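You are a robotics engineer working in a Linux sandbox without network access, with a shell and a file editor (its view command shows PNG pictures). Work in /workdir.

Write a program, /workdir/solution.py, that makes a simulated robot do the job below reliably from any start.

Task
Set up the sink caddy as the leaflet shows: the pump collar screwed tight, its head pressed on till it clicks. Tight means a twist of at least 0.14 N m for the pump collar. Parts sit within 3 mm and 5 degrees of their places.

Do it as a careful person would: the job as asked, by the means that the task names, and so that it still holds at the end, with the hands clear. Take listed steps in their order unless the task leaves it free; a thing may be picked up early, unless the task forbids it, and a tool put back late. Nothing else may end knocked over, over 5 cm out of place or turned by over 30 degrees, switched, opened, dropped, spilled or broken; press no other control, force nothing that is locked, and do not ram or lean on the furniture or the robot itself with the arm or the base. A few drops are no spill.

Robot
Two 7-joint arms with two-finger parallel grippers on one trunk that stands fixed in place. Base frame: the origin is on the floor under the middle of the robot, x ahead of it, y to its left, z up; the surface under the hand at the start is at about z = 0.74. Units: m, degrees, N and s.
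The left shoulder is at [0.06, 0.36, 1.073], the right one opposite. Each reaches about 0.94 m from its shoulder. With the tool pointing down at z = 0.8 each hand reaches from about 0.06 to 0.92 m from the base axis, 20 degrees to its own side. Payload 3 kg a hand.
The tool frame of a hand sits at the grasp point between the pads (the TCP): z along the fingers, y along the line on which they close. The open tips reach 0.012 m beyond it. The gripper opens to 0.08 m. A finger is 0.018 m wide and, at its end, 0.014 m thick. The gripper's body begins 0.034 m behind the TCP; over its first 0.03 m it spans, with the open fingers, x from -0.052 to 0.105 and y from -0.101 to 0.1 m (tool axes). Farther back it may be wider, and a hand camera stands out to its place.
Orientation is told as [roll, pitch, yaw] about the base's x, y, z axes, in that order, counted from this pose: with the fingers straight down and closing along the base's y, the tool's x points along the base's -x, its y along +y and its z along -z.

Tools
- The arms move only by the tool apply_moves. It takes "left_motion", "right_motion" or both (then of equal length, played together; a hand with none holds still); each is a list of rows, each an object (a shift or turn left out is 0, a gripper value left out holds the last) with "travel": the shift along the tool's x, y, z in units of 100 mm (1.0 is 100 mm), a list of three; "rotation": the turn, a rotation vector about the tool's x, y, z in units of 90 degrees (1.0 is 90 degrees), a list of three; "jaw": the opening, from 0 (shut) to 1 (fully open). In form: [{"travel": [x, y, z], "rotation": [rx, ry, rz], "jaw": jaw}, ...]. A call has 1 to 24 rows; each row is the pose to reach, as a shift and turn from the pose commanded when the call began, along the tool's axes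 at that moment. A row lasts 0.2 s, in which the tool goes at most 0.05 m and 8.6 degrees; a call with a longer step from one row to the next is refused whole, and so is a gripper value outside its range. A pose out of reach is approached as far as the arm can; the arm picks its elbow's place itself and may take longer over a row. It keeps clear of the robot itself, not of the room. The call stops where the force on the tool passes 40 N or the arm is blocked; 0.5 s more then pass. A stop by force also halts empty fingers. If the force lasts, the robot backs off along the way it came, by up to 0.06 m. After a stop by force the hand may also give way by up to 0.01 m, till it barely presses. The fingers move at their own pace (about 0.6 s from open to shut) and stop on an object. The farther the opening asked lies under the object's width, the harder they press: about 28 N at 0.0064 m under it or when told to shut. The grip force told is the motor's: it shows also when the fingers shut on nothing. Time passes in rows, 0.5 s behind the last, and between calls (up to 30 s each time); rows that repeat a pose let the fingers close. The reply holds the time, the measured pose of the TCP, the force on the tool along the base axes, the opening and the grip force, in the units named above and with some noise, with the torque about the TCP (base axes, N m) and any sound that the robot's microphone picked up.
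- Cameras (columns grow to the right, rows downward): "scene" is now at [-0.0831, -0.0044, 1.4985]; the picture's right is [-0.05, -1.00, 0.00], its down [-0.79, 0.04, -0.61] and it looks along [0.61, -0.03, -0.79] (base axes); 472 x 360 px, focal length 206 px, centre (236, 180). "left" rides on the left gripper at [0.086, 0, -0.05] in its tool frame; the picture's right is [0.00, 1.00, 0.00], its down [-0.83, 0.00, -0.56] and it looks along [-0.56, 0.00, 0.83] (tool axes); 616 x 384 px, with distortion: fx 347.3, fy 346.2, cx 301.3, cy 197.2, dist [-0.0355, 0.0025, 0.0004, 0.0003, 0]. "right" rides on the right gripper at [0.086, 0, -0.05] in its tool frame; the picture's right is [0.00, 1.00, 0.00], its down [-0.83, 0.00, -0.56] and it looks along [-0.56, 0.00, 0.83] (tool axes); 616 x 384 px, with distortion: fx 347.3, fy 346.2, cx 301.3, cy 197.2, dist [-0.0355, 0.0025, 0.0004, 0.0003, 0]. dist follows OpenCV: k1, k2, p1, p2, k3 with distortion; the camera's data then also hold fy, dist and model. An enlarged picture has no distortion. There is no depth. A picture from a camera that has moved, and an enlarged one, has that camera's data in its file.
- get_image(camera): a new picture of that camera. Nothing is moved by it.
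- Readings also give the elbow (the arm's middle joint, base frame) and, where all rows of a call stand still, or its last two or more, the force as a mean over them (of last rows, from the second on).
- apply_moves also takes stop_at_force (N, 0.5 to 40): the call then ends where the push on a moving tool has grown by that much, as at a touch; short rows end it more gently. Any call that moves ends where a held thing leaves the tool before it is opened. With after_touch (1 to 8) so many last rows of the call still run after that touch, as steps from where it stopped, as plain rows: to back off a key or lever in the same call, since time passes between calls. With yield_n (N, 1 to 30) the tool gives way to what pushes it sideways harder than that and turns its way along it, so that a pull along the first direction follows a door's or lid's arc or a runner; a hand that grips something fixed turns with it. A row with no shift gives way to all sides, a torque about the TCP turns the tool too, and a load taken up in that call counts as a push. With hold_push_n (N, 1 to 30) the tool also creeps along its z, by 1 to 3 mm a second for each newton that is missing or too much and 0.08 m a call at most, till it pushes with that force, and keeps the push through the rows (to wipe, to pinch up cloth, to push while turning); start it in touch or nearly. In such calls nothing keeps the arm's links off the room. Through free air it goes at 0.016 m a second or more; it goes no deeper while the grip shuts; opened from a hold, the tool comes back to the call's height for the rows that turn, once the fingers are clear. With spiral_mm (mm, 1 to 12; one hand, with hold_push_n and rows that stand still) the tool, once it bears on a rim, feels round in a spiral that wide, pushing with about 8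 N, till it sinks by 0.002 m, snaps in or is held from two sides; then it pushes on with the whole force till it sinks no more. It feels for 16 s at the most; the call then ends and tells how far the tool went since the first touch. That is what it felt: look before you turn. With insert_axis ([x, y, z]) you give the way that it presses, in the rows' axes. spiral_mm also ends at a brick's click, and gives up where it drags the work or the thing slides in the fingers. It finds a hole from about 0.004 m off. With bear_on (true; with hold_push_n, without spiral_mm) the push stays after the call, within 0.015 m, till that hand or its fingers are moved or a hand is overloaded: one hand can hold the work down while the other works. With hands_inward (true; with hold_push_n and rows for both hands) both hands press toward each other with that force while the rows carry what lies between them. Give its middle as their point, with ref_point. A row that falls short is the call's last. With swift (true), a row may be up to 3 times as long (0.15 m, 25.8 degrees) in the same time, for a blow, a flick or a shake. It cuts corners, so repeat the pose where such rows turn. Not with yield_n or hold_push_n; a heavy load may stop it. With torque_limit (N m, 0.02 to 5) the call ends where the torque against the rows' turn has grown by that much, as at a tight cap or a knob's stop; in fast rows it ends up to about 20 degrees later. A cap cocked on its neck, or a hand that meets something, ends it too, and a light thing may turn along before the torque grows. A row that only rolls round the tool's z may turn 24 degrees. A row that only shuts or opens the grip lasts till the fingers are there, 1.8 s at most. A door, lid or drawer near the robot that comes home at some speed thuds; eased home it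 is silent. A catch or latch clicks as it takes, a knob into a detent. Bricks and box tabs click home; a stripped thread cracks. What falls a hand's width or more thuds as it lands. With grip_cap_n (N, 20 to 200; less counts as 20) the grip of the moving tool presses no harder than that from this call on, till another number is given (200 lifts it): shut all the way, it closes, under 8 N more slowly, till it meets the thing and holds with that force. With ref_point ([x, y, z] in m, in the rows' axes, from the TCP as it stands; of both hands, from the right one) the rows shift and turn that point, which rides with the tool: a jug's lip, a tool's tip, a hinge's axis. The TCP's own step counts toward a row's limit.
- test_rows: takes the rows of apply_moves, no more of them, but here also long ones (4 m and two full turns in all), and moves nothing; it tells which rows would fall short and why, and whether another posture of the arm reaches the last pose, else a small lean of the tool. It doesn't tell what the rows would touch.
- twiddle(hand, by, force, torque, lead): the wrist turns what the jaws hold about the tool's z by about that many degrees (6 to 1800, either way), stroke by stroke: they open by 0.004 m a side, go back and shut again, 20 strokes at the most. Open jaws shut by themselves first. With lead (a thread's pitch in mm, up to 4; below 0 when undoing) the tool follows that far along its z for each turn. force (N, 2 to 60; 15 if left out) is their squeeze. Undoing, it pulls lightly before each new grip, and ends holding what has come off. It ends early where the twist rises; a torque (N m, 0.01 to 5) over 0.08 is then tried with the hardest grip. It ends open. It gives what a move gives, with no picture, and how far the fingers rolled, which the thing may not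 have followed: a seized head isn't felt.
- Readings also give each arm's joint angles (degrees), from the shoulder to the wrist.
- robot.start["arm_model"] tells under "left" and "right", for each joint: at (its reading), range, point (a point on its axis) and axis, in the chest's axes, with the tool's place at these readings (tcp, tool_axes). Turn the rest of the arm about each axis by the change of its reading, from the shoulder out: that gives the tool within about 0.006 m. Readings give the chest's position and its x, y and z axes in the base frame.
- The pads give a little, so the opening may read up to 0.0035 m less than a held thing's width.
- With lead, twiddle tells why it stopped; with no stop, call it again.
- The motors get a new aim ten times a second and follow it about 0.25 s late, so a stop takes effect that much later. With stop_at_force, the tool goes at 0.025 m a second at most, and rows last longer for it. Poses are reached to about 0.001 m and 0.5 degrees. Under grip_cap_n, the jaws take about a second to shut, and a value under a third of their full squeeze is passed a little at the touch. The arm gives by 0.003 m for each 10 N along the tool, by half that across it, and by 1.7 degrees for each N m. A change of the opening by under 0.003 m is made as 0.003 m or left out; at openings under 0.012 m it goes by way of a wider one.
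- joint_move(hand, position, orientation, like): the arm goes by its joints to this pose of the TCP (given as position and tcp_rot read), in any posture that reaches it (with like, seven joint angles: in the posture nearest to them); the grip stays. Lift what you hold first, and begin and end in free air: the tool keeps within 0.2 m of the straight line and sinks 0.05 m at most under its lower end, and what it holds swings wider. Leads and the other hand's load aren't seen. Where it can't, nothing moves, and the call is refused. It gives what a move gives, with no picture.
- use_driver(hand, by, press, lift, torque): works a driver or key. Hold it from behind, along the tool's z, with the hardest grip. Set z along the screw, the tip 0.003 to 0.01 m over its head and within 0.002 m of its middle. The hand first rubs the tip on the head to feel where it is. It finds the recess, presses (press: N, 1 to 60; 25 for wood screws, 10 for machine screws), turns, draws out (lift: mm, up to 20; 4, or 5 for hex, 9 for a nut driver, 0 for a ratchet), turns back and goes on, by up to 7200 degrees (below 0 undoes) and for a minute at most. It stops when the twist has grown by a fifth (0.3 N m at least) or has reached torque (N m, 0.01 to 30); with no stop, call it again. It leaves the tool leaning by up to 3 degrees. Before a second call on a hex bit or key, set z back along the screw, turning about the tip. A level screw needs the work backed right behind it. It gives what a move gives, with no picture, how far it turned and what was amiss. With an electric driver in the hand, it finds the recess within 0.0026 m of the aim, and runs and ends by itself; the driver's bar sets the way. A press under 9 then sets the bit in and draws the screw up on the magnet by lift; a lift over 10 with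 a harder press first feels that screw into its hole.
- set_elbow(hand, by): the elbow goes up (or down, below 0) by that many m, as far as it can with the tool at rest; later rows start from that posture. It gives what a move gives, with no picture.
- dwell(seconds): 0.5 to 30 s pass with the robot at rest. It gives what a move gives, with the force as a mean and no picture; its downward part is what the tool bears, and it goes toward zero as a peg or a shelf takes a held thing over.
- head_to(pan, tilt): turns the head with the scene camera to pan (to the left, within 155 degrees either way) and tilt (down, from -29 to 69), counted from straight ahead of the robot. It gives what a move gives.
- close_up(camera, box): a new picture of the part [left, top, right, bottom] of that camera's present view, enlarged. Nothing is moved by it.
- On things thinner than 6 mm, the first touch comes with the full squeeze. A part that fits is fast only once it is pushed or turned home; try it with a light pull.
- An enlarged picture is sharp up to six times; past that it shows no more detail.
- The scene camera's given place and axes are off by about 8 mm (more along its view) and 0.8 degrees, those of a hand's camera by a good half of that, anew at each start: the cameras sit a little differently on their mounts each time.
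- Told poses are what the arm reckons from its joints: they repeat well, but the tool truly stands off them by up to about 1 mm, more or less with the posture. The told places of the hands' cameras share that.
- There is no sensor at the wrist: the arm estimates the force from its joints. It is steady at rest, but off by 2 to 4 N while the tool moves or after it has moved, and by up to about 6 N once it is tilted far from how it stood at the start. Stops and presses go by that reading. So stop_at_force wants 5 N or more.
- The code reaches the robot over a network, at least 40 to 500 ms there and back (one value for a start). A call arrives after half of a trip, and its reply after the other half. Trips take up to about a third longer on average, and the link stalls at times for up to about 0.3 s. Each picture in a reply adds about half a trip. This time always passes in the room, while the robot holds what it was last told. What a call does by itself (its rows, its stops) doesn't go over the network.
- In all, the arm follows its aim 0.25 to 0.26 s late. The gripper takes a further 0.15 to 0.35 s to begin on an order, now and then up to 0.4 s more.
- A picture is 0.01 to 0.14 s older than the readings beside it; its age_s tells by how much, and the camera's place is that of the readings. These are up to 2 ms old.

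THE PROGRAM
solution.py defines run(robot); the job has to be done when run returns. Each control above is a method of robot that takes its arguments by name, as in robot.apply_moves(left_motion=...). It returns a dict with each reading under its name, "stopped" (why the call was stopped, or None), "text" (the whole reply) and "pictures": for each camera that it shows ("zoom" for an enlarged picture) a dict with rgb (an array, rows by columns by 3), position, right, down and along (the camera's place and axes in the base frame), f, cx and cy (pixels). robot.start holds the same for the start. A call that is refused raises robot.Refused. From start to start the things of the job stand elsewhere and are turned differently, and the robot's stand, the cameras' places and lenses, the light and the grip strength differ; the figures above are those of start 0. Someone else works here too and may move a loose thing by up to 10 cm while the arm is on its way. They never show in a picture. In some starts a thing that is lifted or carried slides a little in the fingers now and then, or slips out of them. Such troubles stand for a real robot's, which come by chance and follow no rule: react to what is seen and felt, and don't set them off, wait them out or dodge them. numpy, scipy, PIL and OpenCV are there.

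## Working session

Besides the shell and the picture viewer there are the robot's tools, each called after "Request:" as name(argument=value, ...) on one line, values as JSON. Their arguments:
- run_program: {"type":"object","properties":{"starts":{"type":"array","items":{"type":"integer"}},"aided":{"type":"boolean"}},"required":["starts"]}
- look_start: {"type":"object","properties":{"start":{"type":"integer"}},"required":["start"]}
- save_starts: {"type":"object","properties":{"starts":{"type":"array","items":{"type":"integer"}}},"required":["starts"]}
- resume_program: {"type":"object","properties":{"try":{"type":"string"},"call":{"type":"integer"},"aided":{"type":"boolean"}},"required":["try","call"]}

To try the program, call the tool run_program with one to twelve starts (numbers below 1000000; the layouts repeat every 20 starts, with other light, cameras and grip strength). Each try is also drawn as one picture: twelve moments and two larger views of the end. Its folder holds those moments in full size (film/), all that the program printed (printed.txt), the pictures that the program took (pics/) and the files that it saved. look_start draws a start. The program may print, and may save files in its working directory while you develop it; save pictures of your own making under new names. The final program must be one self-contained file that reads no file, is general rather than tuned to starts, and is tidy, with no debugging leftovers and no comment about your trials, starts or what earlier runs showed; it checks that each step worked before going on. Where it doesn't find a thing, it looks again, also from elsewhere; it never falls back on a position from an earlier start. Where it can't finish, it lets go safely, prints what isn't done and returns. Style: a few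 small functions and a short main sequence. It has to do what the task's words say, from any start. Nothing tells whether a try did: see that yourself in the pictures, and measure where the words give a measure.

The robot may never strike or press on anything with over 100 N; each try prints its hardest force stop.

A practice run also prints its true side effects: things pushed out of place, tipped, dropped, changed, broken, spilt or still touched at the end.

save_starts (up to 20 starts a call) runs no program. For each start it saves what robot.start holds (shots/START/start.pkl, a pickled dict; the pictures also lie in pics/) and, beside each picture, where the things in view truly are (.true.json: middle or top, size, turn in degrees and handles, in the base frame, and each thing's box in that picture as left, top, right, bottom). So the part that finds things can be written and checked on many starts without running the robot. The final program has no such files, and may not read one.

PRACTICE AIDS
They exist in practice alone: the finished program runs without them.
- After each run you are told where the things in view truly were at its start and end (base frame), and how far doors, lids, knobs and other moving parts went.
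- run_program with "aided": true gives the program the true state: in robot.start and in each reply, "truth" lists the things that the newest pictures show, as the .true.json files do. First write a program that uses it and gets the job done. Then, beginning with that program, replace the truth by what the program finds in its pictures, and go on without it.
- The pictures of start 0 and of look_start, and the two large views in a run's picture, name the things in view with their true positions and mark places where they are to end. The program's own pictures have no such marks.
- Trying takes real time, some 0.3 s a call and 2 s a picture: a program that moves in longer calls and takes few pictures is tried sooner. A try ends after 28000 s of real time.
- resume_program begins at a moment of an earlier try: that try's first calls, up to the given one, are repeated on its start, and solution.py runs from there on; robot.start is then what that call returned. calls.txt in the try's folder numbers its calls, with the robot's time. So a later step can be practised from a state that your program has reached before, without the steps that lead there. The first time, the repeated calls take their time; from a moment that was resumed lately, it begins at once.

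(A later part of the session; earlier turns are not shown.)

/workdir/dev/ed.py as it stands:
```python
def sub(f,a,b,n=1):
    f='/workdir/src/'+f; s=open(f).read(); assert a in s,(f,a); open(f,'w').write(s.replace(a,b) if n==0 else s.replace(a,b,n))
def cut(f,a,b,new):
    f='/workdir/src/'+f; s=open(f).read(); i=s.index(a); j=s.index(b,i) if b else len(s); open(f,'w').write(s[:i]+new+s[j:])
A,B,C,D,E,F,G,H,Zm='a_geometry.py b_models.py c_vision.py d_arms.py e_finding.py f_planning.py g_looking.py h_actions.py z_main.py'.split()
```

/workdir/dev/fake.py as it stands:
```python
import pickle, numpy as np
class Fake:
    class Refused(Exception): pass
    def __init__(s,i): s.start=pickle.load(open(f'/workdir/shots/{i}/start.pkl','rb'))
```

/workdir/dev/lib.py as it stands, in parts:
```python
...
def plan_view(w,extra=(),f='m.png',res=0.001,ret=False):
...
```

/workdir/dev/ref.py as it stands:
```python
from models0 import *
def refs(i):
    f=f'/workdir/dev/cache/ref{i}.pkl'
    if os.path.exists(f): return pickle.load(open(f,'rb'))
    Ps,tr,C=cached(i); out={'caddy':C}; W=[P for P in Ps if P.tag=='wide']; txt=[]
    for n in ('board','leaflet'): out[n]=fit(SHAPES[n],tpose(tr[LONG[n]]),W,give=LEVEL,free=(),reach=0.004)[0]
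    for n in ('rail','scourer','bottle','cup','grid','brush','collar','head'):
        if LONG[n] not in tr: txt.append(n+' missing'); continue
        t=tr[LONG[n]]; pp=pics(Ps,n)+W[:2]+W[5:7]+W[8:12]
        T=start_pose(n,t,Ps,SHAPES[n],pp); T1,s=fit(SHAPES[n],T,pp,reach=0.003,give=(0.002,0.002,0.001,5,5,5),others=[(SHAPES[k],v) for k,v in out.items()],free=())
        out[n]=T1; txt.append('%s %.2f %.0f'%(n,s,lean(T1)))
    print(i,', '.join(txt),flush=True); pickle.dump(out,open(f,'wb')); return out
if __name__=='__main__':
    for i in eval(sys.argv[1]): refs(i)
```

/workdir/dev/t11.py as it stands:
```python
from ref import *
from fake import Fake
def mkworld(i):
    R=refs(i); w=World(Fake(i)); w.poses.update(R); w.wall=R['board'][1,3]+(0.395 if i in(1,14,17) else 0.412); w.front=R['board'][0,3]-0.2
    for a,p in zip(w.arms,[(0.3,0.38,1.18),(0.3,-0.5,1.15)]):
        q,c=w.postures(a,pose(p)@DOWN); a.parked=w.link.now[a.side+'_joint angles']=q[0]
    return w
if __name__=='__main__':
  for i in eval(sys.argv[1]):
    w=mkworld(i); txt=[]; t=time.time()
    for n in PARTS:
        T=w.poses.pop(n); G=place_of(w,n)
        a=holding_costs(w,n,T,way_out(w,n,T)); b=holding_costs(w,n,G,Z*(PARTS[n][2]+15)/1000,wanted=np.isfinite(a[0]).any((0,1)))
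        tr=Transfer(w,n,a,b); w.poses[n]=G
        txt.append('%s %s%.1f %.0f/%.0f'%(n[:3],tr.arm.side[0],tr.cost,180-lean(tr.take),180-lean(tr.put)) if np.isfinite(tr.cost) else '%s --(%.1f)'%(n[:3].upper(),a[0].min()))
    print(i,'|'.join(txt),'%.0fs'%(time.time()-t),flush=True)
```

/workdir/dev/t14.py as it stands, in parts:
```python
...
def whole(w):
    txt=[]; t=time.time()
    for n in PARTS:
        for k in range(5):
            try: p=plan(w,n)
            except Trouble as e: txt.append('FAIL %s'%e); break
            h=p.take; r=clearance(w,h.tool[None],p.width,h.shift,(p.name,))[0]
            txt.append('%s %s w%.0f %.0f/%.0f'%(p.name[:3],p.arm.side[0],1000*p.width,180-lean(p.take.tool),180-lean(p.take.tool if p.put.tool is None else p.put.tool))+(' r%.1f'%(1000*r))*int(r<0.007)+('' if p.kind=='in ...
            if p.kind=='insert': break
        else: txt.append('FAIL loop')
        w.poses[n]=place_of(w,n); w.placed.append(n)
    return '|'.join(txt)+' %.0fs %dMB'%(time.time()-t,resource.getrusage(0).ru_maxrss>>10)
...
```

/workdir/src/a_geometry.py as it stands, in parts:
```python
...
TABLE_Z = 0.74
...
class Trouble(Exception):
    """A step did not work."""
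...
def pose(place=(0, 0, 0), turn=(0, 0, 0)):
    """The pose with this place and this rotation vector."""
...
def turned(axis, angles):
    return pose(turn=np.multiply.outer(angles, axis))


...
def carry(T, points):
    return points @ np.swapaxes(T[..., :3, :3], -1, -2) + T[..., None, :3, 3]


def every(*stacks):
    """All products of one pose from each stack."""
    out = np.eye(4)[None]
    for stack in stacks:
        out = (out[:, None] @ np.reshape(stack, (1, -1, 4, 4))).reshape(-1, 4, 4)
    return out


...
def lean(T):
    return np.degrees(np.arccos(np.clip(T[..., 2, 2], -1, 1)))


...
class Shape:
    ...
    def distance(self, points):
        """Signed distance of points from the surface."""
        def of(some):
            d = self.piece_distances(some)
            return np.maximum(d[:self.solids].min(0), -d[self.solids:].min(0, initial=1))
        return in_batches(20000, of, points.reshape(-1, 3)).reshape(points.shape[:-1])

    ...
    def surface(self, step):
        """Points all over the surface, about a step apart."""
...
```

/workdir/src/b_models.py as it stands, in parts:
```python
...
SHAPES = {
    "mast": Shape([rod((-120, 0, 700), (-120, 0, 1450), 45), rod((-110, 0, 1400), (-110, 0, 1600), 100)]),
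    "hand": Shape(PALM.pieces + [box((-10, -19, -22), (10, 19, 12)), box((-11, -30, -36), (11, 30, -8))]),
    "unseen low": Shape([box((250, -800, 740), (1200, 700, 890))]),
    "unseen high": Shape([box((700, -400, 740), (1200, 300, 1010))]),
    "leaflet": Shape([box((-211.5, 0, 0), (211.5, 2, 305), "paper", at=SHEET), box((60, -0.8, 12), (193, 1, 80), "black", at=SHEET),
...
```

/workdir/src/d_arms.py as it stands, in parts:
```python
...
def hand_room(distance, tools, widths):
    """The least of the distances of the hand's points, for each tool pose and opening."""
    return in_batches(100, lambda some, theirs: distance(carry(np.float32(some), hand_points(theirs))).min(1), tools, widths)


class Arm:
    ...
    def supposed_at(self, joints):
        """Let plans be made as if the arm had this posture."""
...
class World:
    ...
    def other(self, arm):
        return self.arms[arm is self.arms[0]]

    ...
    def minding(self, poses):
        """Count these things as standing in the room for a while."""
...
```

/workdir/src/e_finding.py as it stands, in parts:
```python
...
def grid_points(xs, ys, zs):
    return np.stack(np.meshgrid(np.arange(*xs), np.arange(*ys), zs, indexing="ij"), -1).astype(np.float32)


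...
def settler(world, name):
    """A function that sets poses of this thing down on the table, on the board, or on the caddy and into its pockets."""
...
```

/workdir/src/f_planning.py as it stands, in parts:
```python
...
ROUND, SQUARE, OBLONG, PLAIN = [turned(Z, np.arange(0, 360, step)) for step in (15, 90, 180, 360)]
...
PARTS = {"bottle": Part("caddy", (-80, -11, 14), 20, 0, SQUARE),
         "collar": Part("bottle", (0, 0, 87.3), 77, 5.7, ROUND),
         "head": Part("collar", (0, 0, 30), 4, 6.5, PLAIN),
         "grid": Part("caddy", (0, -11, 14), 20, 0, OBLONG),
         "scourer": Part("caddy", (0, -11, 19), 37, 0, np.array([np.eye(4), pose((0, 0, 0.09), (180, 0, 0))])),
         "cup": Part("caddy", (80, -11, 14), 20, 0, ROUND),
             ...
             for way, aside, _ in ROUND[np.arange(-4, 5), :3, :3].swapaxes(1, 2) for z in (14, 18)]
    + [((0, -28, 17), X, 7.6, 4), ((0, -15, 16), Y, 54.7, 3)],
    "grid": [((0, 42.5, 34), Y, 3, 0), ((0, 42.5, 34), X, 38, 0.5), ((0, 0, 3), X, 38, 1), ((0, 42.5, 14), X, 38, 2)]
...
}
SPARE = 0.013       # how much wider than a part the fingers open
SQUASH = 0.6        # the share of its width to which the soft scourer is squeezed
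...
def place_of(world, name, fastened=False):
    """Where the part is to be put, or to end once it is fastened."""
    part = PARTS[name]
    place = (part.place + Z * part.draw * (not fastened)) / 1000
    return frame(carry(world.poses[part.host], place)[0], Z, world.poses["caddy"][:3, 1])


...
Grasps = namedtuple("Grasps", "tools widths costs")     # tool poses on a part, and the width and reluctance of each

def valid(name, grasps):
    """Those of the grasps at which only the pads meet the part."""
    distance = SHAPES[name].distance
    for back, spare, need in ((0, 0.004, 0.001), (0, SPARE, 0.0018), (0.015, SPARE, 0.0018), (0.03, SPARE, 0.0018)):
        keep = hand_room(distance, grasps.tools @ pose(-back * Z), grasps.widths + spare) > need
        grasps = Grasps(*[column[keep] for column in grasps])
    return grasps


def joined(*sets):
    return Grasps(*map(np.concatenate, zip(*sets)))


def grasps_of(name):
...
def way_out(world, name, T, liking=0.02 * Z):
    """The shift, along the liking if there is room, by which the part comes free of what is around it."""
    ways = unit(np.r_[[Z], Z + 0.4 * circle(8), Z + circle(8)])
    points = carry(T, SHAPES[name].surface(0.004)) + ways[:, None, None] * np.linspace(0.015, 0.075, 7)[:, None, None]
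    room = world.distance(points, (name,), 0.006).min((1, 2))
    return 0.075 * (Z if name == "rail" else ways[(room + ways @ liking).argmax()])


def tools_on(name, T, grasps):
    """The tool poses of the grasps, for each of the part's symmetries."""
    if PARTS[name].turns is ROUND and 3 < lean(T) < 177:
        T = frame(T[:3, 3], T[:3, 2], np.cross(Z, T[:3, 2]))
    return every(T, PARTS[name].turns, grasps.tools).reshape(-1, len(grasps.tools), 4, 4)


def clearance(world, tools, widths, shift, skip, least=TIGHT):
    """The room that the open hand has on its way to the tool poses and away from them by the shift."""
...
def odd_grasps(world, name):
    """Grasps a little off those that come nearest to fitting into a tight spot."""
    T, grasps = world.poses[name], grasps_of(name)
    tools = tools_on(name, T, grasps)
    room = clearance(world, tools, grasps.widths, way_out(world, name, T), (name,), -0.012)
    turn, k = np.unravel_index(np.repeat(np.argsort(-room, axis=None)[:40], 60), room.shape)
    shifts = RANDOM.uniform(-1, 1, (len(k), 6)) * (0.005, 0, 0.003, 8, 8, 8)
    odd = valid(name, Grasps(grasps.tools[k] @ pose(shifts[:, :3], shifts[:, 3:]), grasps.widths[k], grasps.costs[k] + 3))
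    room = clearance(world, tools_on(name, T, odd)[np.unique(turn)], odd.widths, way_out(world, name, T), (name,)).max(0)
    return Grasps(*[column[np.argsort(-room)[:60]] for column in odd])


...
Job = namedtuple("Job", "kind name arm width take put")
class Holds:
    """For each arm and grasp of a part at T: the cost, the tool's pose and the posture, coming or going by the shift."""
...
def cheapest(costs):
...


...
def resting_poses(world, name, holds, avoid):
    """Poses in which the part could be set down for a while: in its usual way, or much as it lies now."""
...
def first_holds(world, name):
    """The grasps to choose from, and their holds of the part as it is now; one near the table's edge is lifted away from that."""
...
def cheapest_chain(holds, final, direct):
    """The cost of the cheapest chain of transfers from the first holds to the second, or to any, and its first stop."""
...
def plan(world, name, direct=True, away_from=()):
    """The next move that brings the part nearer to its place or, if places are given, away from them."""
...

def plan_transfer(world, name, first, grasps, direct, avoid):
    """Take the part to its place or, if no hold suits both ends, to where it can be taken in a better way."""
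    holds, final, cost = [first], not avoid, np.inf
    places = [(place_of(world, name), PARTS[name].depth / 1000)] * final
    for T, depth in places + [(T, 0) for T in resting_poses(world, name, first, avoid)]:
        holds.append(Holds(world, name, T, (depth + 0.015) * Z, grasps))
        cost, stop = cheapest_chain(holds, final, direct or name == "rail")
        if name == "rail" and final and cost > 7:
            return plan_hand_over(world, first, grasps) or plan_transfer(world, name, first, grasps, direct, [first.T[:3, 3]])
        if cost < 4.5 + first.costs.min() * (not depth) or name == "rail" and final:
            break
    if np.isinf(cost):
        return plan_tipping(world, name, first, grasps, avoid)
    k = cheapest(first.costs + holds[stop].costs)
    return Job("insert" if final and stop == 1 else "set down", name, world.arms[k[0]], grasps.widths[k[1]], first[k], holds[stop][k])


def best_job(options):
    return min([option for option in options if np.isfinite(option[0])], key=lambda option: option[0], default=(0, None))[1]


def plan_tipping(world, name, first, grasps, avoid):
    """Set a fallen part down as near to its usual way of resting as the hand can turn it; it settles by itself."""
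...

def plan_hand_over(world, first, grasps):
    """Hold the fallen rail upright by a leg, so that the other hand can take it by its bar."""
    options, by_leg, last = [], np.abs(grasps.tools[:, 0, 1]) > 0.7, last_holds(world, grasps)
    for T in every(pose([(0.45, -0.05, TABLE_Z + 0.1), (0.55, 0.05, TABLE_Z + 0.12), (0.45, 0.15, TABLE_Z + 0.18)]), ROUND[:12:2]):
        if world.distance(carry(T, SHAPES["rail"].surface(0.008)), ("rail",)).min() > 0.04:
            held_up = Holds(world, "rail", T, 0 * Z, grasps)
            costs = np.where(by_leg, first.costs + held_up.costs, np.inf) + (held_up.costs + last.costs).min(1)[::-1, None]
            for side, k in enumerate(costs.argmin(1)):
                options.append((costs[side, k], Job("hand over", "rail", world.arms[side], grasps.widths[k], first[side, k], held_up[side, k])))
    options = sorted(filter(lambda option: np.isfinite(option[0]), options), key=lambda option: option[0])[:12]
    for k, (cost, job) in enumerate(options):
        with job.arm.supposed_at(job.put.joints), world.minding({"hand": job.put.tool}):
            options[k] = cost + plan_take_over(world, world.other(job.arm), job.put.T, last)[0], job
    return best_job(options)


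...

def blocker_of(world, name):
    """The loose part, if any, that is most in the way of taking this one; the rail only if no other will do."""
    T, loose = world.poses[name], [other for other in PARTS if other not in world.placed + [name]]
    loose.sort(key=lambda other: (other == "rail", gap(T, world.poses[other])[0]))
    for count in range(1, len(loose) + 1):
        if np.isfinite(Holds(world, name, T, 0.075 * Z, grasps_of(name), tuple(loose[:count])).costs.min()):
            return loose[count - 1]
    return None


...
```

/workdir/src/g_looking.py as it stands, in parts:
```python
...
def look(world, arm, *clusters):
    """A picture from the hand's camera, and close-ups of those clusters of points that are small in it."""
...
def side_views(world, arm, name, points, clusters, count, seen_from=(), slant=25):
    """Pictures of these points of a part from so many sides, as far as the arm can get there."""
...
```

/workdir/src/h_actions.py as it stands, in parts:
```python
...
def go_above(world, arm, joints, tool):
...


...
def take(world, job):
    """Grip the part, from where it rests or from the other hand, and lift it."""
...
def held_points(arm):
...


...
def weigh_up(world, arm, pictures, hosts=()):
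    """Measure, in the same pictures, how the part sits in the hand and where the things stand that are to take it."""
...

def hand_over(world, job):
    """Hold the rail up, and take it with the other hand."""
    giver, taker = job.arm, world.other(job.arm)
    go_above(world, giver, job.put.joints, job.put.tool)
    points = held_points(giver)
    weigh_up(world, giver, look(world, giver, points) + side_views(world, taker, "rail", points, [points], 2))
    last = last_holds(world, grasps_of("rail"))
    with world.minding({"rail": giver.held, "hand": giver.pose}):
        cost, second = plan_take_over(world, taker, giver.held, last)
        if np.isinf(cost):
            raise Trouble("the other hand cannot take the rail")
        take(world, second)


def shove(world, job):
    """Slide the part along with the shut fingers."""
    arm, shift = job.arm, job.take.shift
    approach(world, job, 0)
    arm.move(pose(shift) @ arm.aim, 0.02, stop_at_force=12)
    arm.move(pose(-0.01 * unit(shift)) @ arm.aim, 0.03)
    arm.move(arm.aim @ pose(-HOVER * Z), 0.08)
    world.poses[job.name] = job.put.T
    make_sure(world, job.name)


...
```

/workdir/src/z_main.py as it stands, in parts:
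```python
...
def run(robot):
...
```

```bash
cd /workdir/dev; export OPENBLAS_NUM_THREADS=1; cat > t100.py <<'E'
from t11 import *
pad=grid_points((-0.007,0.0071,0.001),(-0.006,0.0101,0.001),[0]).reshape(-1,3)[:,[0,2,1]]
def contact(n,g):
    out=[]
    for s in (-1,1):
        P=carry(g.tools@pose(np.outer(g.widths/2*s,Y)),pad)
        out.append((SHAPES[n].distance(P)<0.0005).sum(1))
    return np.min(out,0)
for n in PARTS:
    g=grasps_of(n); c=contact(n,g)
    print(n,len(c),'zero',(c==0).sum(),'<10',(c<10).sum(),'<25',(c<25).sum(), 'by width',{round(1000*w,1):(int((g.widths==w).sum()),int(((g.widths==w)&(c<10)).sum())) for w in np.unique(g.widths)})
g=grasps_of('head'); c=contact('head',g)
for lo,hi in((0,0.3),(0.3,1),(1,2),(2,3),(3,5)):
    k=(g.costs>=lo)&(g.costs<hi); print(lo,hi,k.sum(),np.percentile(c[k],[0,10,25,50,100]))
w=mkworld(17)
for n in ('bottle','collar'): w.poses[n]=place_of(w,n,True); w.placed.append(n)
print({n:T[:3,3].round(3).tolist() for n,T in w.poses.items()})
E
python3 t100.py; cd ..; ls runs/034_start77/pics | tail -12
```

```text
bottle 234 zero 0 <10 0 <25 0 by width {np.float64(24.0): (52, 0), np.float64(50.0): (182, 0)}
collar 422 zero 0 <10 0 <25 14 by width {np.float64(6.2): (276, 0), np.float64(13.6): (28, 0), np.float64(17.5): (6, 0), np.float64(33.0): (112, 0)}
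head 1860 zero 12 <10 40 <25 116 by width {np.float64(7.6): (100, 0), np.float64(25.0): (1616, 40), np.float64(54.7): (144, 0)}
grid 236 zero 0 <10 0 <25 0 by width {np.float64(3.0): (88, 0), np.float64(5.0): (28, 0), np.float64(38.0): (120, 0)}
scourer 230 zero 0 <10 0 <25 0 by width {np.float64(30.0): (72, 0), np.float64(68.0): (158, 0)}
cup 76 zero 0 <10 0 <25 0 by width {np.float64(54.0): (76, 0)}
brush 46 zero 0 <10 0 <25 0 by width {np.float64(30.0): (30, 0), np.float64(42.0): (16, 0)}
rail 186 zero 0 <10 0 <25 0 by width {np.float64(8.0): (186, 0)}
0 0.3 78 [ 87.    89.8   91.75  96.   119.  ]
0.3 1 324 [ 51.  61.  78.  90. 119.]
1 2 746 [ 12.  36.  60.  71. 121.]
2 3 444 [  0.  16.  40.  56. 112.]
3 5 268 [  0.  40.  49.  52. 136.]
{'mast': [0.0, 0.0, 0.0], 'caddy': [0.605, -0.237, 0.74], 'board': [0.584, 0.168, 0.74], 'leaflet': [0.909, -0.093, 0.74], 'rail': [0.658, 0.244, 0.752], 'scourer': [0.558, 0.264, 0.752], 'bottle': [0.59, -0.158, 0.754], 'cup': [0.497, 0.166, 0.753], 'grid': [0.591, 0.392, 0.748], 'brush': [0.492, 0.404, 0.74], 'collar': [0.59, -0.158, 0.841], 'head': [0.735, 0.263, 0.74]}
639_left.json
639_left.png
642_left.json
642_left.png
645_left.json
645_left.png
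650_right.json
650_right.png
653_right.json
653_right.png
656_right.json
656_right.png
```

```bash
cd /workdir; for r in runs/022_start1 runs/025_start50 runs/027_start10 runs/027_start16 runs/027_start19 runs/027_start4 runs/028_start20 runs/028_start22 runs/028_start26 runs/028_start31; do echo == $r; grep -E "DROP head|PLAN head|TROUBLE.*head|HOME head" $r/log.txt | cut -c1-110 | head -24; done
```

```text
== runs/022_start1
 571.2 #308 PLAN head right w 25 tilt 0/0 final 6s
 597.2 #323 TROUBLE the head slipped out of the fingers
 679.7 #360 TROUBLE the head was not found
 692.1 #362 TROUBLE the head was not found
 773.0 #406 TROUBLE the head was not found
 784.0 #407 TROUBLE the head was not found
 850.6 #442 TROUBLE the head was not found
 863.9 #444 TROUBLE the head was not found
 933.1 #479 TROUBLE the head was not found
 947.0 #481 TROUBLE the head was not found
== runs/025_start50
 772.0 #368 PLAN head left w 25 tilt 0/0 insert  7s
 796.5 #380 TROUBLE the head slipped out of the fingers
 898.8 #425 PLAN head right w 25 tilt 11/60 set down [0.4589, -0.41] 59s
 948.6 #438 TROUBLE the head slipped out of the fingers
1048.8 #484 PLAN head right w 25 tilt 50/43 insert  51s
1098.3 #496 TROUBLE the fingers did not get the head
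1202.3 #541 PLAN head left w 55 tilt 10/75 insert  50s
1325.6 #601 HOME head True [0.4, -0.1, -0.5] [-1.1, -0.4, -1.2]
1373.0 #627 HOME head True [0.2, -0.1, 1.2] [-1.6, -0.9, 0.2]
== runs/027_start10
1256.0 #512 PLAN head left w 25 tilt 0/0 insert  10s
1284.2 #526 DROP head askew
1295.0 #531 TROUBLE the head slipped out of the fingers
1437.0 #588 PLAN head right w 25 tilt 4/60 set down [0.4587, -0.41] 63s
1545.6 #631 PLAN head right w 25 tilt 3/60 set down [0.4549, -0.4099] 93s
1651.2 #671 PLAN head right w 25 tilt 4/60 set down [0.4587, -0.41] 56s
1768.3 #719 PLAN head right w 25 tilt 3/60 set down [0.4563, -0.4103] 73s
1869.9 #759 PLAN head right w 25 tilt 22/75 insert  9s
1974.2 #819 HOME head True [-0.2, 0.2, -1.3] [1.4, -1.7, -0.1]
2029.2 #847 HOME head True [-0.4, 0.1, -0.0] [0.4, -1.2, 0.0]
== runs/027_start16
 679.2 #345 PLAN head right w 25 tilt 0/0 insert  9s
 703.6 #359 DROP head askew
 710.4 #364 TROUBLE the head slipped out of the fingers
 799.8 #411 PLAN head left w 25 tilt 0/0 insert  10s
 911.1 #481 HOME head True [-0.3, -0.1, -0.3] [-1.9, 0.1, -0.7]
 956.0 #508 HOME head True [0.1, -0.0, 0.2] [0.1, -1.2, -0.6]
== runs/027_start19
 864.7 #404 PLAN head left w 25 tilt 3/0 insert  11s
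 890.9 #418 DROP head lift
 897.4 #422 TROUBLE the head slipped out of the fingers
1008.3 #471 PLAN head right w 25 tilt 6/45 set down [0.5365, -0.4896] 94s
1109.1 #514 PLAN head right w 25 tilt 18/60 set down [0.5336, -0.37] 96s
1207.7 #553 PLAN head right w 25 tilt 16/60 set down [0.5358, -0.3691] 90s
1304.1 #594 PLAN head right w 25 tilt 20/90 insert  9s
1393.5 #653 HOME head True [0.5, -0.3, -1.1] [0.7, 0.3, 1.8]
1441.3 #681 HOME head True [0.2, 0.9, 0.2] [0.7, -0.9, 1.6]
== runs/027_start4
1049.3 #470 PLAN head left w 25 tilt 30/30 insert  8s
1085.6 #488 DROP head over
1091.8 #492 TROUBLE the head slipped out of the fingers
1194.8 #539 PLAN head right w 25 tilt 6/15 insert  13s
1296.8 #600 HOME head True [0.7, -1.6, -1.6] [1.9, 1.7, -0.6]
1352.9 #627 HOME head True [0.2, -0.7, -0.2] [0.9, -1.0, -0.7]
== runs/028_start20
 712.3 #321 HOME head False [-59.9, -67.8, -134.9] [22.4, 22.1, 81.6]
 712.3 #321 PLAN head right w 25 tilt 2/30 insert  9s
 741.8 #336 DROP head lift
 749.3 #340 TROUBLE the head slipped out of the fingers
 832.5 #378 HOME head False [-27.1, -100.8, -137.8] [61.5, -71.4, 50.3]
 832.5 #378 HOME head True [-0.5, -0.4, 0.3] [2.9, 0.8, -2.1]
 832.5 #378 HOME head False [-61.4, -67.9, -60.3] [23.2, 23.8, 81.0]
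 832.5 #378 HOME head False [1.6, 10.9, -7.9] [-2.6, 6.4, -6.6]
 832.5 #378 HOME head False [-42.1, -64.6, -38.4] [32.8, 29.3, 69.2]
 851.4 #386 HOME head False [-27.7, -100.9, -137.9] [60.9, -64.1, 47.3]
 851.4 #386 HOME head False [-52.9, -91.5, -138.4] [86.8, 47.0, -77.7]
 851.4 #386 HOME head False [-30.8, -102.7, -134.6] [83.4, -155.6, -9.5]
 851.4 #386 HOME head False [-27.0, -101.2, -138.6] [61.6, -66.5, 49.7]
 851.4 #386 HOME head False [-28.0, -101.9, -138.0] [58.5, -65.0, 42.3]
 859.0 #387 HOME head False [-27.0, -101.2, -138.6] [61.6, -66.5, 49.7]
 859.0 #387 PLAN head right w 25 tilt 22/75 insert  10s
 964.0 #449 HOME head True [-0.2, -0.0, -0.6] [1.1, -2.6, -0.3]
1016.7 #476 HOME head True [0.1, 0.2, 0.0] [0.6, -1.4, -0.4]
== runs/028_start22
 750.1 #290 HOME head False [-266.5, -162.0, -137.6] [-0.0, -0.0, 7.8]
 750.1 #290 PLAN head left w 25 tilt 0/0 insert  9s
 786.4 #307 DROP head over
 793.4 #311 TROUBLE the head slipped out of the fingers
 882.6 #349 HOME head False [2.3, -37.0, -104.3] [-140.1, -106.4, -9.5]
 882.6 #349 HOME head False [25.7, -37.3, -101.3] [-149.9, 90.9, -9.4]
 882.6 #349 HOME head False [-13.6, -36.0, -103.8] [-153.9, 89.1, 3.0]
 882.6 #349 HOME head True [0.5, -4.4, -0.6] [7.6, -0.0, -0.4]
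 882.6 #349 HOME head False [-0.5, 2.3, 46.8] [3.4, -0.2, -0.4]
 882.6 #349 HOME head False [0.0, -4.0, -2.3] [17.8, -0.4, -2.4]
 882.6 #349 HOME head False [11.3, -16.8, 63.1] [-3.5, 2.0, -0.5]
 908.6 #358 HOME head False [-0.0, -3.9, -3.2] [19.9, 1.9, -0.5]
 908.6 #358 PLAN head right w 25 tilt 5/15 insert  12s
1025.4 #420 HOME head True [0.1, 0.1, -1.1] [-2.0, -1.3, 0.4]
1084.4 #449 HOME head True [0.1, -0.2, 0.1] [-0.1, -0.6, 1.0]
== runs/028_start26
 604.7 #275 HOME head False [-231.7, -6.5, -125.3] [0.0, -0.0, -161.3]
 604.7 #275 PLAN head left w 25 tilt 30/30 insert  9s
 632.0 #289 DROP head askew
 640.6 #294 TROUBLE the head slipped out of the fingers
 735.0 #335 HOME head False [-176.6, 54.1, -137.9] [-10.4, -7.2, -178.2]
 735.0 #335 HOME head False [-176.8, 54.4, -138.1] [178.4, -2.1, 3.8]
 735.0 #335 HOME head True [-0.5, -0.0, -0.4] [-0.1, -2.5, -1.7]
 735.0 #335 HOME head False [-233.8, -7.7, -48.7] [11.9, 13.3, -161.6]
 735.0 #335 HOME head False [23.4, -11.1, 19.0] [3.3, 7.0, -2.2]
 735.0 #335 HOME head False [-246.5, -0.5, -25.4] [0.9, 6.6, -161.2]
 754.8 #343 HOME head False [-177.3, 53.1, -136.9] [175.1, -8.3, -9.7]
 754.8 #343 HOME head False [-176.8, 54.4, -138.3] [179.1, -2.1, 5.3]
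 754.8 #343 HOME head False [-176.7, 54.6, -139.5] [175.9, -0.0, -2.9]
 762.5 #344 HOME head False [-176.8, 54.4, -138.3] [179.1, -2.1, 5.3]
 762.5 #344 PLAN head right w 25 tilt 4/60 set down [0.5579, -0.35] 55s
 839.6 #377 HOME head False [298.6, 72.3, -137.7] [-166.1, 65.2, -7.2]
 839.6 #377 HOME head False [299.2, 72.1, -137.4] [-0.0, 0.0, 135.7]
 839.6 #377 HOME head False [292.8, 86.4, -122.2] [123.1, -12.7, 29.2]
 839.6 #377 HOME head False [299.5, 81.2, -120.8] [116.0, -16.7, 25.9]
 855.4 #385 HOME head False [299.4, 73.0, -137.4] [166.1, -67.2, -6.4]
 855.4 #385 HOME head False [298.2, 71.6, -138.5] [-166.7, 65.0, -4.0]
 855.4 #385 HOME head False [299.1, 71.8, -138.3] [-164.9, 64.7, 8.5]
 863.9 #386 HOME head False [299.1, 71.8, -138.3] [-164.9, 64.7, 8.5]
 863.9 #386 PLAN head left w 25 tilt 24/60 set down [0.427, -0.0291] 76s
== runs/028_start31
 840.2 #387 HOME head False [-44.7, -110.4, -137.6] [0.0, -0.0, -124.7]
 840.2 #387 PLAN head right w 25 tilt 0/0 insert  10s
 866.5 #401 DROP head askew
 874.1 #406 TROUBLE the head slipped out of the fingers
 946.2 #443 HOME head False [-76.7, -128.4, -137.8] [-164.4, 71.2, 5.9]
 946.2 #443 HOME head True [0.1, -0.2, 0.2] [-0.2, -0.1, -0.7]
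 946.2 #443 HOME head False [-45.5, -109.6, -61.4] [-6.3, 2.0, -128.0]
 946.2 #443 HOME head False [19.9, 6.6, -11.5] [6.0, 5.3, 8.6]
 946.2 #443 HOME head False [-40.2, -107.1, -73.4] [1.4, -1.7, -119.5]
 965.2 #452 HOME head False [-75.8, -128.5, -137.7] [161.9, -74.6, -4.4]
 965.2 #452 HOME head False [-78.2, -126.5, -137.6] [0.0, 0.0, 143.7]
 965.2 #452 HOME head False [-76.0, -128.4, -137.9] [163.8, -72.7, -5.3]
 965.2 #452 HOME head False [-75.4, -128.8, -138.6] [161.1, -75.2, -5.2]
 974.6 #454 HOME head False [-75.4, -128.8, -138.6] [161.1, -75.2, -5.2]
 974.6 #454 PLAN head right w 25 tilt 4/60 set down [0.4379, -0.41] 49s
1042.9 #487 HOME head False [296.0, -126.6, -136.5] [111.1, -130.1, 4.2]
1042.9 #487 HOME head False [281.1, -87.4, -121.8] [118.4, -26.4, 20.3]
1042.9 #487 HOME head False [285.2, -96.4, -113.9] [115.6, -14.1, 16.4]
1055.8 #495 HOME head False [294.7, -128.6, -137.5] [-115.7, 132.8, -0.5]
1055.8 #495 HOME head False [295.5, -128.0, -138.3] [115.9, -132.1, 2.0]
1055.8 #495 HOME head False [294.8, -128.6, -138.5] [-116.9, 132.4, 3.0]
1067.8 #503 HOME head False [294.8, -128.0, -137.9] [-117.4, 132.7, 1.9]
1067.8 #503 HOME head False [294.6, -128.4, -138.8] [-117.2, 131.4, 2.1]
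1067.8 #503 HOME head False [294.6, -128.4, -138.8] [-117.2, 131.5, 2.0]
```

```bash
cd /workdir/dev; export OPENBLAS_NUM_THREADS=1; cat > p30.py <<'E'
from ed import *
sub(F,'''    + [((0, -28, 17), X, 7.6, 4), ((0, -15, 16), Y, 54.7, 3)],''',
'''    + [((0, 0, 1), Y, 25, 0.5), ((0, 0, 11), Z, 22, 2), ((0, -15, 16), Y, 54.7, 5)]
    + [hold for y in (-25, -32) for hold in (((0, y, 15.5), X, 7.6, 4), ((0, y, 16.6), Z, 7.3, 4))],''')
cut(F,'def valid(name, grasps):','def joined(*sets):','''def picked(grasps, which):
    return Grasps(*[column[which] for column in grasps])


def valid(name, grasps):
    """Those of the grasps at which both pads, and only they, meet the part."""
    distance, pad = SHAPES[name].distance, grid_points((-0.007, 0.0075, 0.001), (-0.006, 0.0105, 0.001), [0]).reshape(-1, 3)[:, [0, 2, 1]]
    for back, spare, need in ((0, 0.004, 0.001), (0, SPARE, 0.0018), (0.015, SPARE, 0.0018), (0.03, SPARE, 0.0018)):
        grasps = picked(grasps, hand_room(distance, grasps.tools @ pose(-back * Z), grasps.widths + spare) > need)
    for side in (-Y, Y):
        grasps = picked(grasps, (distance(carry(grasps.tools @ pose(np.outer(grasps.widths / 2, side)), pad)) < 5e-4).mean(1) > 0.07)
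    return grasps


''')
sub(F,'''    return Grasps(*[column[np.argsort(-room)[:60]] for column in odd])''','''    return picked(odd, np.argsort(-room)[:60])''')
cut(F,'def plan_transfer(world','def best_job(options):','''def plan_transfer(world, name, first, grasps, direct, avoid):
    """Take the part to its place or, if no hold suits both ends, to where it can be taken in a better way."""
    holds, final, cost = [first], not avoid, np.inf
    places = [(place_of(world, name), PARTS[name].depth / 1000)] * final
    two_handed = final and (name == "rail" or name == "head" and direct and lean(first.T) > 45)
    for T, depth in places + [(T, 0) for T in resting_poses(world, name, first, avoid)]:
        holds.append(Holds(world, name, T, (depth + 0.015) * Z, grasps))
        cost, stop = cheapest_chain(holds, final, direct or two_handed)
        if two_handed and cost > 7:
            return plan_hand_over(world, name, first, grasps) or plan_transfer(world, name, first, grasps, direct, [first.T[:3, 3]])
        if two_handed or cost < 4.5 + first.costs.min() * (not depth):
            break
    if np.isinf(cost):
        return plan_tipping(world, name, first, grasps, avoid)
    k = cheapest(first.costs + holds[stop].costs)
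    return Job("insert" if final and stop == 1 else "set down", name, world.arms[k[0]], grasps.widths[k[1]], first[k], holds[stop][k])


''')
cut(F,'def plan_hand_over(world','def blocker_of(world','''def plan_hand_over(world, name, first, grasps):
    """Hold the fallen rail up by a leg, or the head by its spout, so that the other hand can take it in the usual way."""
    aside = np.flatnonzero((norm(grasps.tools[:, :2, 3], axis=1) > HELD_UP[name].aside) & np.isfinite(first.costs.min(0)))
    options, (final, last) = [], last_holds(world, name)
    for T in every(pose(MEETINGS), HELD_UP[name].turns) if len(aside) else ():
        if world.distance(carry(T, SHAPES[name].surface(0.008)), (name,)).min() > 0.04:
            giving, taking = Holds(world, name, T, 0 * Z, picked(grasps, aside)), Holds(world, name, T, 0 * Z, final)
            costs = first.costs[:, aside] + giving.costs + (taking.costs + last.costs).min(1)[::-1, None]
            options += [(costs[side, k], Job("hand over", name, world.arms[side], grasps.widths[aside[k]], first[side, aside[k]], giving[side, k]))
                        for side, k in enumerate(costs.argmin(1))]
    options = sorted(filter(lambda option: np.isfinite(option[0]), options), key=lambda option: option[0])[:12]
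    for k, (cost, job) in enumerate(options):
        with job.arm.supposed_at(job.put.joints), world.minding({"hand": job.put.tool}):
            options[k] = cost + plan_take_over(world, name, world.other(job.arm), job.put.T, final, last)[0], job
    return best_job(options)


def last_holds(world, name):
    """The grasps that best suit the part's place and their holds there, for each arm once the other has made room."""
    (left, right), grasps = world.arms, grasps_of(name)
    place = place_of(world, name), (PARTS[name].depth / 1000 + 0.015) * Z
    with left.supposed_at(left.parked), right.supposed_at(right.parked):
        grasps = picked(grasps, np.unique(Holds(world, name, *place, grasps).costs.argsort()[:, :60]))
        return grasps, Holds(world, name, *place, grasps)


def plan_take_over(world, name, taker, T, grasps, last):
    """The cost and the job of taking the part, which the other hand holds at T, in a way that suits the last holds."""
    side, here = world.arms.index(taker), Holds(world, name, T, 0.02 * Z, grasps)
    costs = here.costs[side] + last.costs[side]
    k = side, costs.argmin()
    return costs.min(), Job("insert", name, taker, grasps.widths[k[1]], here[k], last[k])


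''')
sub(F,'''SPARE = 0.013 ''','''
# For passing a fallen part from hand to hand: how far from its axis the first hand holds it, and how it may be turned.
HeldUp = namedtuple("HeldUp", "aside turns")
HELD_UP = {"rail": HeldUp(0.07, ROUND[:12:2]), "head": HeldUp(0.022, every(ROUND[::2], turned(X, np.array((-90, 0, 90)))))}
MEETINGS = [(0.45, -0.05, TABLE_Z + 0.1), (0.55, 0.05, TABLE_Z + 0.12), (0.45, 0.15, TABLE_Z + 0.18), (0.45, 0, TABLE_Z + 0.25)]
SPARE = 0.013 ''')
cut(H,'def hand_over(world, job):','def shove(world, job):','''def hand_over(world, job):
    """Hold the part up, and take it with the other hand."""
    name, giver, taker = job.name, job.arm, world.other(job.arm)
    go_above(world, giver, job.put.joints, job.put.tool)
    points = held_points(giver)
    weigh_up(world, giver, look(world, giver, points) + side_views(world, taker, name, points, [points], 2))
    last = last_holds(world, name)
    with world.minding({name: giver.held, "hand": giver.pose}):
        cost, second = plan_take_over(world, name, taker, giver.held, *last)
        if np.isinf(cost):
            raise Trouble(f"the other hand cannot take the {name}")
        take(world, second)


''')
E
python3 p30.py; cat > t101.py <<'E'
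from t11 import *
RESTS=dict(up=(180,0,0),s1=(9,90,9),s2=(9,-90,-9))
def fallen(i,rest,g):
    w=mkworld(i)
    for n in ('bottle','collar'): w.poses[n]=place_of(w,n,True); w.placed.append(n)
    home=w.poses.pop('head')[:3,3]; goal=place_of(w,'head')[:3,3]
    while True:
        p=home+(goal-home)*g.choice([0,0,0.15,g.random()])+g.normal(size=3)*0.03
        T=settler(w,'head')((pose(p,Z*g.uniform(0,360))@pose(turn=RESTS[rest]))[None])[0]
        P=carry(T,SHAPES['head'].surface(0.003))
        low=P[P[:,2]<P[:,2].min()+0.003]
        if w.distance(P).min()>-0.0005 and (w.distance(low).max()<0.0035) and P[:,0].min()>w.front: break
    w.poses['head']=T; return w
def desc(p):
    h=p.take; rel=inv(h.T)@h.tool
    return '%s %s w%.0f %s %.0f/%.0f %s'%(p.name[:4],p.arm.side[0],1000*p.width,np.round(1000*rel[:3,3]).astype(int).tolist(),180-lean(h.tool),180-lean(h.tool if p.put.tool is None else p.put.tool),p.kind)
def recover(w,n='head'):
    txt=[]; t=time.time()
    for k in range(5):
        try: p=plan(w,n)
        except Trouble as e: txt.append('FAIL %s'%e); break
        txt.append(desc(p)+('' if p.kind=='insert' else ' %.0f @%s'%(lean(p.put.T),p.put.T[:3,3].round(2).tolist()))); w.poses[p.name]=p.put.T
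        if p.kind=='hand over':
            last=last_holds(w,p.name)
            with p.arm.supposed_at(p.put.joints), w.minding({'hand':p.put.tool}):
                c,s=plan_take_over(w,p.name,w.other(p.arm),p.put.T,*last)
                txt.append(desc(s)+' c%.1f r%.0f'%(c,1000*clearance(w,s.take.tool[None],s.width,s.take.shift,(p.name,))[0]))
            break
        if p.kind=='insert': break
    else: txt.append('FAIL loop')
    return ' | '.join(txt)+' %.0fs'%(time.time()-t)
if __name__=='__main__':
    for i in eval(sys.argv[1]):
        for rest in sys.argv[2].split(','):
            w=fallen(i,rest,np.random.default_rng([i,list(RESTS).index(rest),int(sys.argv[3]) if len(sys.argv)>3 else 0])); print(i,rest,w.poses['head'][:3,3].round(2).tolist(),recover(w),flush=True)
E
(timeout 500 python3 t101.py "range(0,4)" up,s1 > o1.txt 2>&1 &) ; timeout 500 python3 t101.py "range(4,8)" up,s2 > o2.txt 2>&1; sleep 5; cat o1.txt o2.txt
```

```text
0 up [0.45, -0.09, 0.76] head r w25 [0, 2, 6] 0/0 set down 180 @[0.43, -0.32, 0.76] | head r w8 [0, -32, 7] 0/90 hand over 90 @[0.45, 0.15, 0.92] | head l w25 [0, 0, 14] 60/30 insert c2.0 r12 118s
0 s1 [0.47, -0.14, 0.75] head r w25 [-10, 0, 0] 13/13 set down 90 @[0.42, -0.34, 0.75] | head r w7 [-8, -23, 17] 4/90 hand over 0 @[0.45, 0.0, 0.99] | head l w25 [2, 3, 14] 15/15 insert c3.5 r6 121s
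4 up [0.66, -0.01, 0.77] head l w8 [0, -25, 7] 0/90 hand over 90 @[0.45, 0.0, 0.99] | head r w25 [0, 2, 17] 60/30 insert c2.4 r9 68s
4 s2 [0.62, -0.02, 0.76] head r w25 [8, 0, 1] 11/90 insert 9s
5 up [0.72, 0.18, 0.76] head l w25 [-2, 0, -7] 15/15 set down 180 @[0.49, -0.32, 0.76] | head l w8 [0, -32, 7] 0/90 hand over 90 @[0.45, 0.0, 0.99] | head r w25 [0, 0, 14] 60/30 insert c2.2 r12 129s
5 s2 [0.75, 0.13, 0.75] head l w7 [11, -30, 17] 9/90 hand over 0 @[0.45, 0.0, 0.99] | head r w25 [0, 2, 14] 15/15 insert c2.0 r12 76s
6 up [0.53, 0.13, 0.77] head l w8 [0, -25, 7] 0/90 hand over 90 @[0.45, 0.0, 0.99] | head r w25 [0, 2, 17] 60/30 insert c2.5 r9 73s
6 s2 [0.59, 0.11, 0.76] head l w7 [8, -23, 17] 4/90 hand over 0 @[0.45, 0.0, 0.99] | head r w25 [-2, 3, 14] 15/15 insert c3.5 r6 73s
7 up [0.48, -0.06, 0.76] FAIL no way to move the head 10s
7 s2 [0.57, -0.01, 0.75] FAIL no way to move the head 9s
```

```bash
cd /workdir/dev; export OPENBLAS_NUM_THREADS=1; pkill -f t101.py; cat o1.txt; cat > t102.py <<'E'
from t101 import *
import cProfile,pstats
ims=[]
for rest in ('up','s2'):
    i=7; w=fallen(i,rest,np.random.default_rng([i,list(RESTS).index(rest),0]))
    g,f=first_holds(w,'head'); print(rest,f.costs.min(1),blocker_of(w,'head'),w.poses['head'][:3,3])
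    T=w.poses['head']; G=grasps_of('head'); tools=tools_on('head',T,G)
    print('room',np.sort(clearance(w,tools,G.widths,way_out(w,'head',T),('head',),-0.012).ravel())[::-1][:8])
    ims.append(plan_view(w,ret=True)[150:750,300:1050])
cv2.imwrite('m.png',np.hstack(ims))
w=fallen(4,'up',np.random.default_rng([4,0,0]))
cProfile.run('plan(w,"head")','prof'); pstats.Stats('prof').sort_stats('cumtime').print_stats(16)
E
python3 t102.py 2>&1 | cut -c1-150
```

```text
0 up [0.45, -0.09, 0.76] head r w25 [0, 2, 6] 0/0 set down 180 @[0.43, -0.32, 0.76] | head r w8 [0, -32, 7] 0/90 hand over 90 @[0.45, 0.15, 0.92] | head l w25 [0, 0, 14] 60/30 insert c2.0 r12 118s
0 s1 [0.47, -0.14, 0.75] head r w25 [-10, 0, 0] 13/13 set down 90 @[0.42, -0.34, 0.75] | head r w7 [-8, -23, 17] 4/90 hand over 0 @[0.45, 0.0, 0.99] | head l w25 [2, 3, 14] 15/15 insert c3.5 r6 121s
up [inf inf] None [ 0.4842 -0.0572  0.762 ]
room [-0.0031 -0.0043 -0.0047 -0.0047 -0.0048 -0.0048 -0.0049 -0.0049]
s2 [inf inf] None [ 0.5681 -0.012   0.7522]
room [ 0.0006  0.0006  0.0005  0.0004 -0.0009 -0.0011 -0.0012 -0.0012]
Wed Dec 30 18:18:44 2026    prof

         11218219 function calls (11214346 primitive calls) in 71.841 seconds

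   Ordered by: cumulative time
   List reduced from 295 to 16 due to restriction <16>

   ncalls  tottime  percall  cumtime  percall filename:lineno(function)
        1    0.000    0.000   71.843   71.843 {built-in method builtins.exec}
        1    0.000    0.000   71.843   71.843 <string>:1(<module>)
        1    0.000    0.000   71.843   71.843 /workdir/src/f_planning.py:249(plan)
      304    0.018    0.000   71.649    0.236 /workdir/src/f_planning.py:172(__init__)
      304    0.117    0.000   71.597    0.236 /workdir/src/f_planning.py:150(efforts)
        1    0.000    0.000   70.842   70.842 /workdir/src/f_planning.py:264(plan_transfer)
        1    0.016    0.016   63.212   63.212 /workdir/src/f_planning.py:300(plan_hand_over)
     1230    8.253    0.007   47.762    0.039 /workdir/src/d_arms.py:93(solve)
      410    0.110    0.000   41.257    0.101 /workdir/src/d_arms.py:324(postures)
9084/5316    0.109    0.000   18.572    0.003 /workdir/src/a_geometry.py:38(in_batches)
    31405    7.196    0.000   16.680    0.001 /workdir/src/d_arms.py:80(links)
      304    0.174    0.001   12.218    0.040 /workdir/src/f_planning.py:127(clearance)
     2736    0.009    0.000   11.632    0.004 /workdir/src/d_arms.py:18(hand_room)
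     2949    0.038    0.000   11.588    0.004 /workdir/src/d_arms.py:20(<lambda>)
     1197    2.723    0.002   11.182    0.009 /workdir/src/d_arms.py:249(room_for_arm)
    69136    5.226    0.000    9.839    0.000 /workdir/src/a_geometry.py:45(pose)
```

```bash
cd /workdir; cmp solution.py bak/solution_final12.py && echo same; pgrep -af python | head
```

```text
same
```

Request:
run_program(starts=[84,85,86,87])

```text
start 84: the program ran to its end; ended at 1920 s after 831 calls; force stops 0; side effects: none; picture: runs/035_start84/film.png
truly, at the start (base frame, m): sink caddy middle [0.605, -0.21, 0.757], turned -90.0 degrees; cloth rail middle [0.655, 0.23, 0.822], turned 0.0 degrees; drip grid middle [0.511, 0.355, 0.772], turned -30.0 degrees; pink scourer middle [0.555, 0.245, 0.797], turned -90.0 degrees; brush cup middle [0.444, 0.049, 0.759], turned -57.0 degrees; palm brush middle [0.514, 0.147, 0.79], turned -34.0 degrees; amber bottle middle [0.75, 0.005, 0.766], turned -69.0 degrees; pump collar middle [0.49, -0.079, 0.756], turned -48.0 degrees; pump head middle [0.71, 0.191, 0.751], turned 93.0 degrees; caddy parts board middle [0.585, 0.15, 0.789], turned -90.0 degrees
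truly, at the end (base frame, m): sink caddy middle [0.605, -0.21, 0.757], turned -90.0 degrees; cloth rail middle [0.655, -0.21, 0.824], turned 0.0 degrees; drip grid middle [0.594, -0.21, 0.775], turned 90.0 degrees; pink scourer middle [0.593, -0.21, 0.804], turned -90.0 degrees; brush cup middle [0.594, -0.29, 0.773], turned -23.0 degrees; palm brush middle [0.594, -0.29, 0.797], turned -53.0 degrees; amber bottle middle [0.594, -0.13, 0.803], turned 90.0 degrees; pump collar middle [0.594, -0.13, 0.826], turned -28.0 degrees; pump head middle [0.58, -0.13, 0.882], turned -90.0 degrees

start 85: the program ran to its end; ended at 1783 s after 867 calls; force stops 0; side effects: none; picture: runs/035_start85/film.png
truly, at the start (base frame, m): sink caddy middle [0.594, -0.216, 0.757], turned -83.0 degrees; cloth rail middle [0.655, 0.23, 0.822], turned 0.0 degrees; drip grid middle [0.44, 0.249, 0.761], turned 48.0 degrees; pink scourer middle [0.555, 0.245, 0.797], turned -90.0 degrees; brush cup middle [0.512, -0.017, 0.771], turned -63.0 degrees; palm brush middle [0.424, 0.146, 0.762], turned -84.0 degrees; amber bottle middle [0.725, 0.026, 0.789], turned 134.0 degrees; pump collar middle [0.707, 0.306, 0.756], turned -71.0 degrees; pump head middle [0.717, 0.158, 0.751], turned -22.0 degrees; caddy parts board middle [0.585, 0.15, 0.789], turned -90.0 degrees
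truly, at the end (base frame, m): sink caddy middle [0.594, -0.216, 0.757], turned -83.0 degrees; cloth rail middle [0.644, -0.21, 0.824], turned 7.0 degrees; drip grid middle [0.583, -0.217, 0.775], turned -83.0 degrees; pink scourer middle [0.583, -0.216, 0.804], turned -83.0 degrees; brush cup middle [0.593, -0.297, 0.773], turned -11.0 degrees; palm brush middle [0.592, -0.296, 0.797], turned -127.0 degrees; amber bottle middle [0.574, -0.138, 0.803], turned -172.0 degrees; pump collar middle [0.574, -0.138, 0.826], turned -80.0 degrees; pump head middle [0.559, -0.14, 0.882], turned -83.0 degrees

start 86: the program ran to its end; ended at 1412 s after 762 calls; force stops 0; side effects: none; picture: runs/035_start86/film.png
truly, at the start (base frame, m): sink caddy middle [0.559, -0.135, 0.757], turned -108.0 degrees; cloth rail middle [0.605, 0.33, 0.822], turned 0.0 degrees; drip grid middle [0.516, 0.512, 0.761], turned 111.0 degrees; pink scourer middle [0.505, 0.345, 0.797], turned -90.0 degrees; brush cup middle [0.402, 0.202, 0.759], turned -156.0 degrees; palm brush middle [0.564, 0.44, 0.79], turned -93.0 degrees; amber bottle middle [0.618, 0.084, 0.801], turned 45.0 degrees; pump collar middle [0.528, 0.058, 0.767], turned -87.0 degrees; pump head middle [0.627, 0.17, 0.763], turned 91.0 degrees; caddy parts board middle [0.535, 0.25, 0.789], turned -90.0 degrees
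truly, at the end (base frame, m): sink caddy middle [0.559, -0.135, 0.757], turned -108.0 degrees; cloth rail middle [0.606, -0.151, 0.824], turned -18.0 degrees; drip grid middle [0.548, -0.132, 0.775], turned -108.0 degrees; pink scourer middle [0.548, -0.132, 0.804], turned -108.0 degrees; brush cup middle [0.524, -0.208, 0.773], turned -139.0 degrees; palm brush middle [0.524, -0.208, 0.797], turned 46.0 degrees; amber bottle middle [0.573, -0.055, 0.803], turned 72.0 degrees; pump collar middle [0.573, -0.055, 0.826], turned 40.0 degrees; pump head middle [0.559, -0.05, 0.881], turned -109.0 degrees

start 87: the program ran to its end; ended at 1593 s after 884 calls; force stops 0; side effects: none; picture: runs/035_start87/film.png
truly, at the start (base frame, m): sink caddy middle [0.562, -0.172, 0.757], turned -59.0 degrees; cloth rail middle [0.605, 0.28, 0.822], turned 0.0 degrees; drip grid middle [0.657, 0.132, 0.768], turned -62.0 degrees; pink scourer middle [0.505, 0.295, 0.797], turned -90.0 degrees; brush cup middle [0.649, 0.045, 0.765], turned -70.0 degrees; palm brush middle [0.447, 0.14, 0.79], turned -56.0 degrees; amber bottle middle [0.674, 0.296, 0.789], turned -69.0 degrees; pump collar middle [0.672, 0.209, 0.756], turned 74.0 degrees; pump head middle [0.52, 0.067, 0.763], turned -57.0 degrees; caddy leaflet middle [0.835, -0.056, 0.873], turned -88.0 degrees; caddy parts board middle [0.535, 0.2, 0.789], turned -90.0 degrees
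truly, at the end (base frame, m): sink caddy middle [0.562, -0.172, 0.757], turned -59.0 degrees; cloth rail middle [0.605, -0.146, 0.824], turned 31.0 degrees; drip grid middle [0.552, -0.178, 0.775], turned 120.0 degrees; pink scourer middle [0.552, -0.176, 0.804], turned -60.0 degrees; brush cup middle [0.593, -0.246, 0.773], turned -42.0 degrees; palm brush middle [0.593, -0.246, 0.797], turned -32.0 degrees; amber bottle middle [0.512, -0.108, 0.803], turned 31.0 degrees; pump collar middle [0.512, -0.108, 0.826], turned 7.0 degrees; pump head middle [0.499, -0.115, 0.882], turned -62.0 degrees
```

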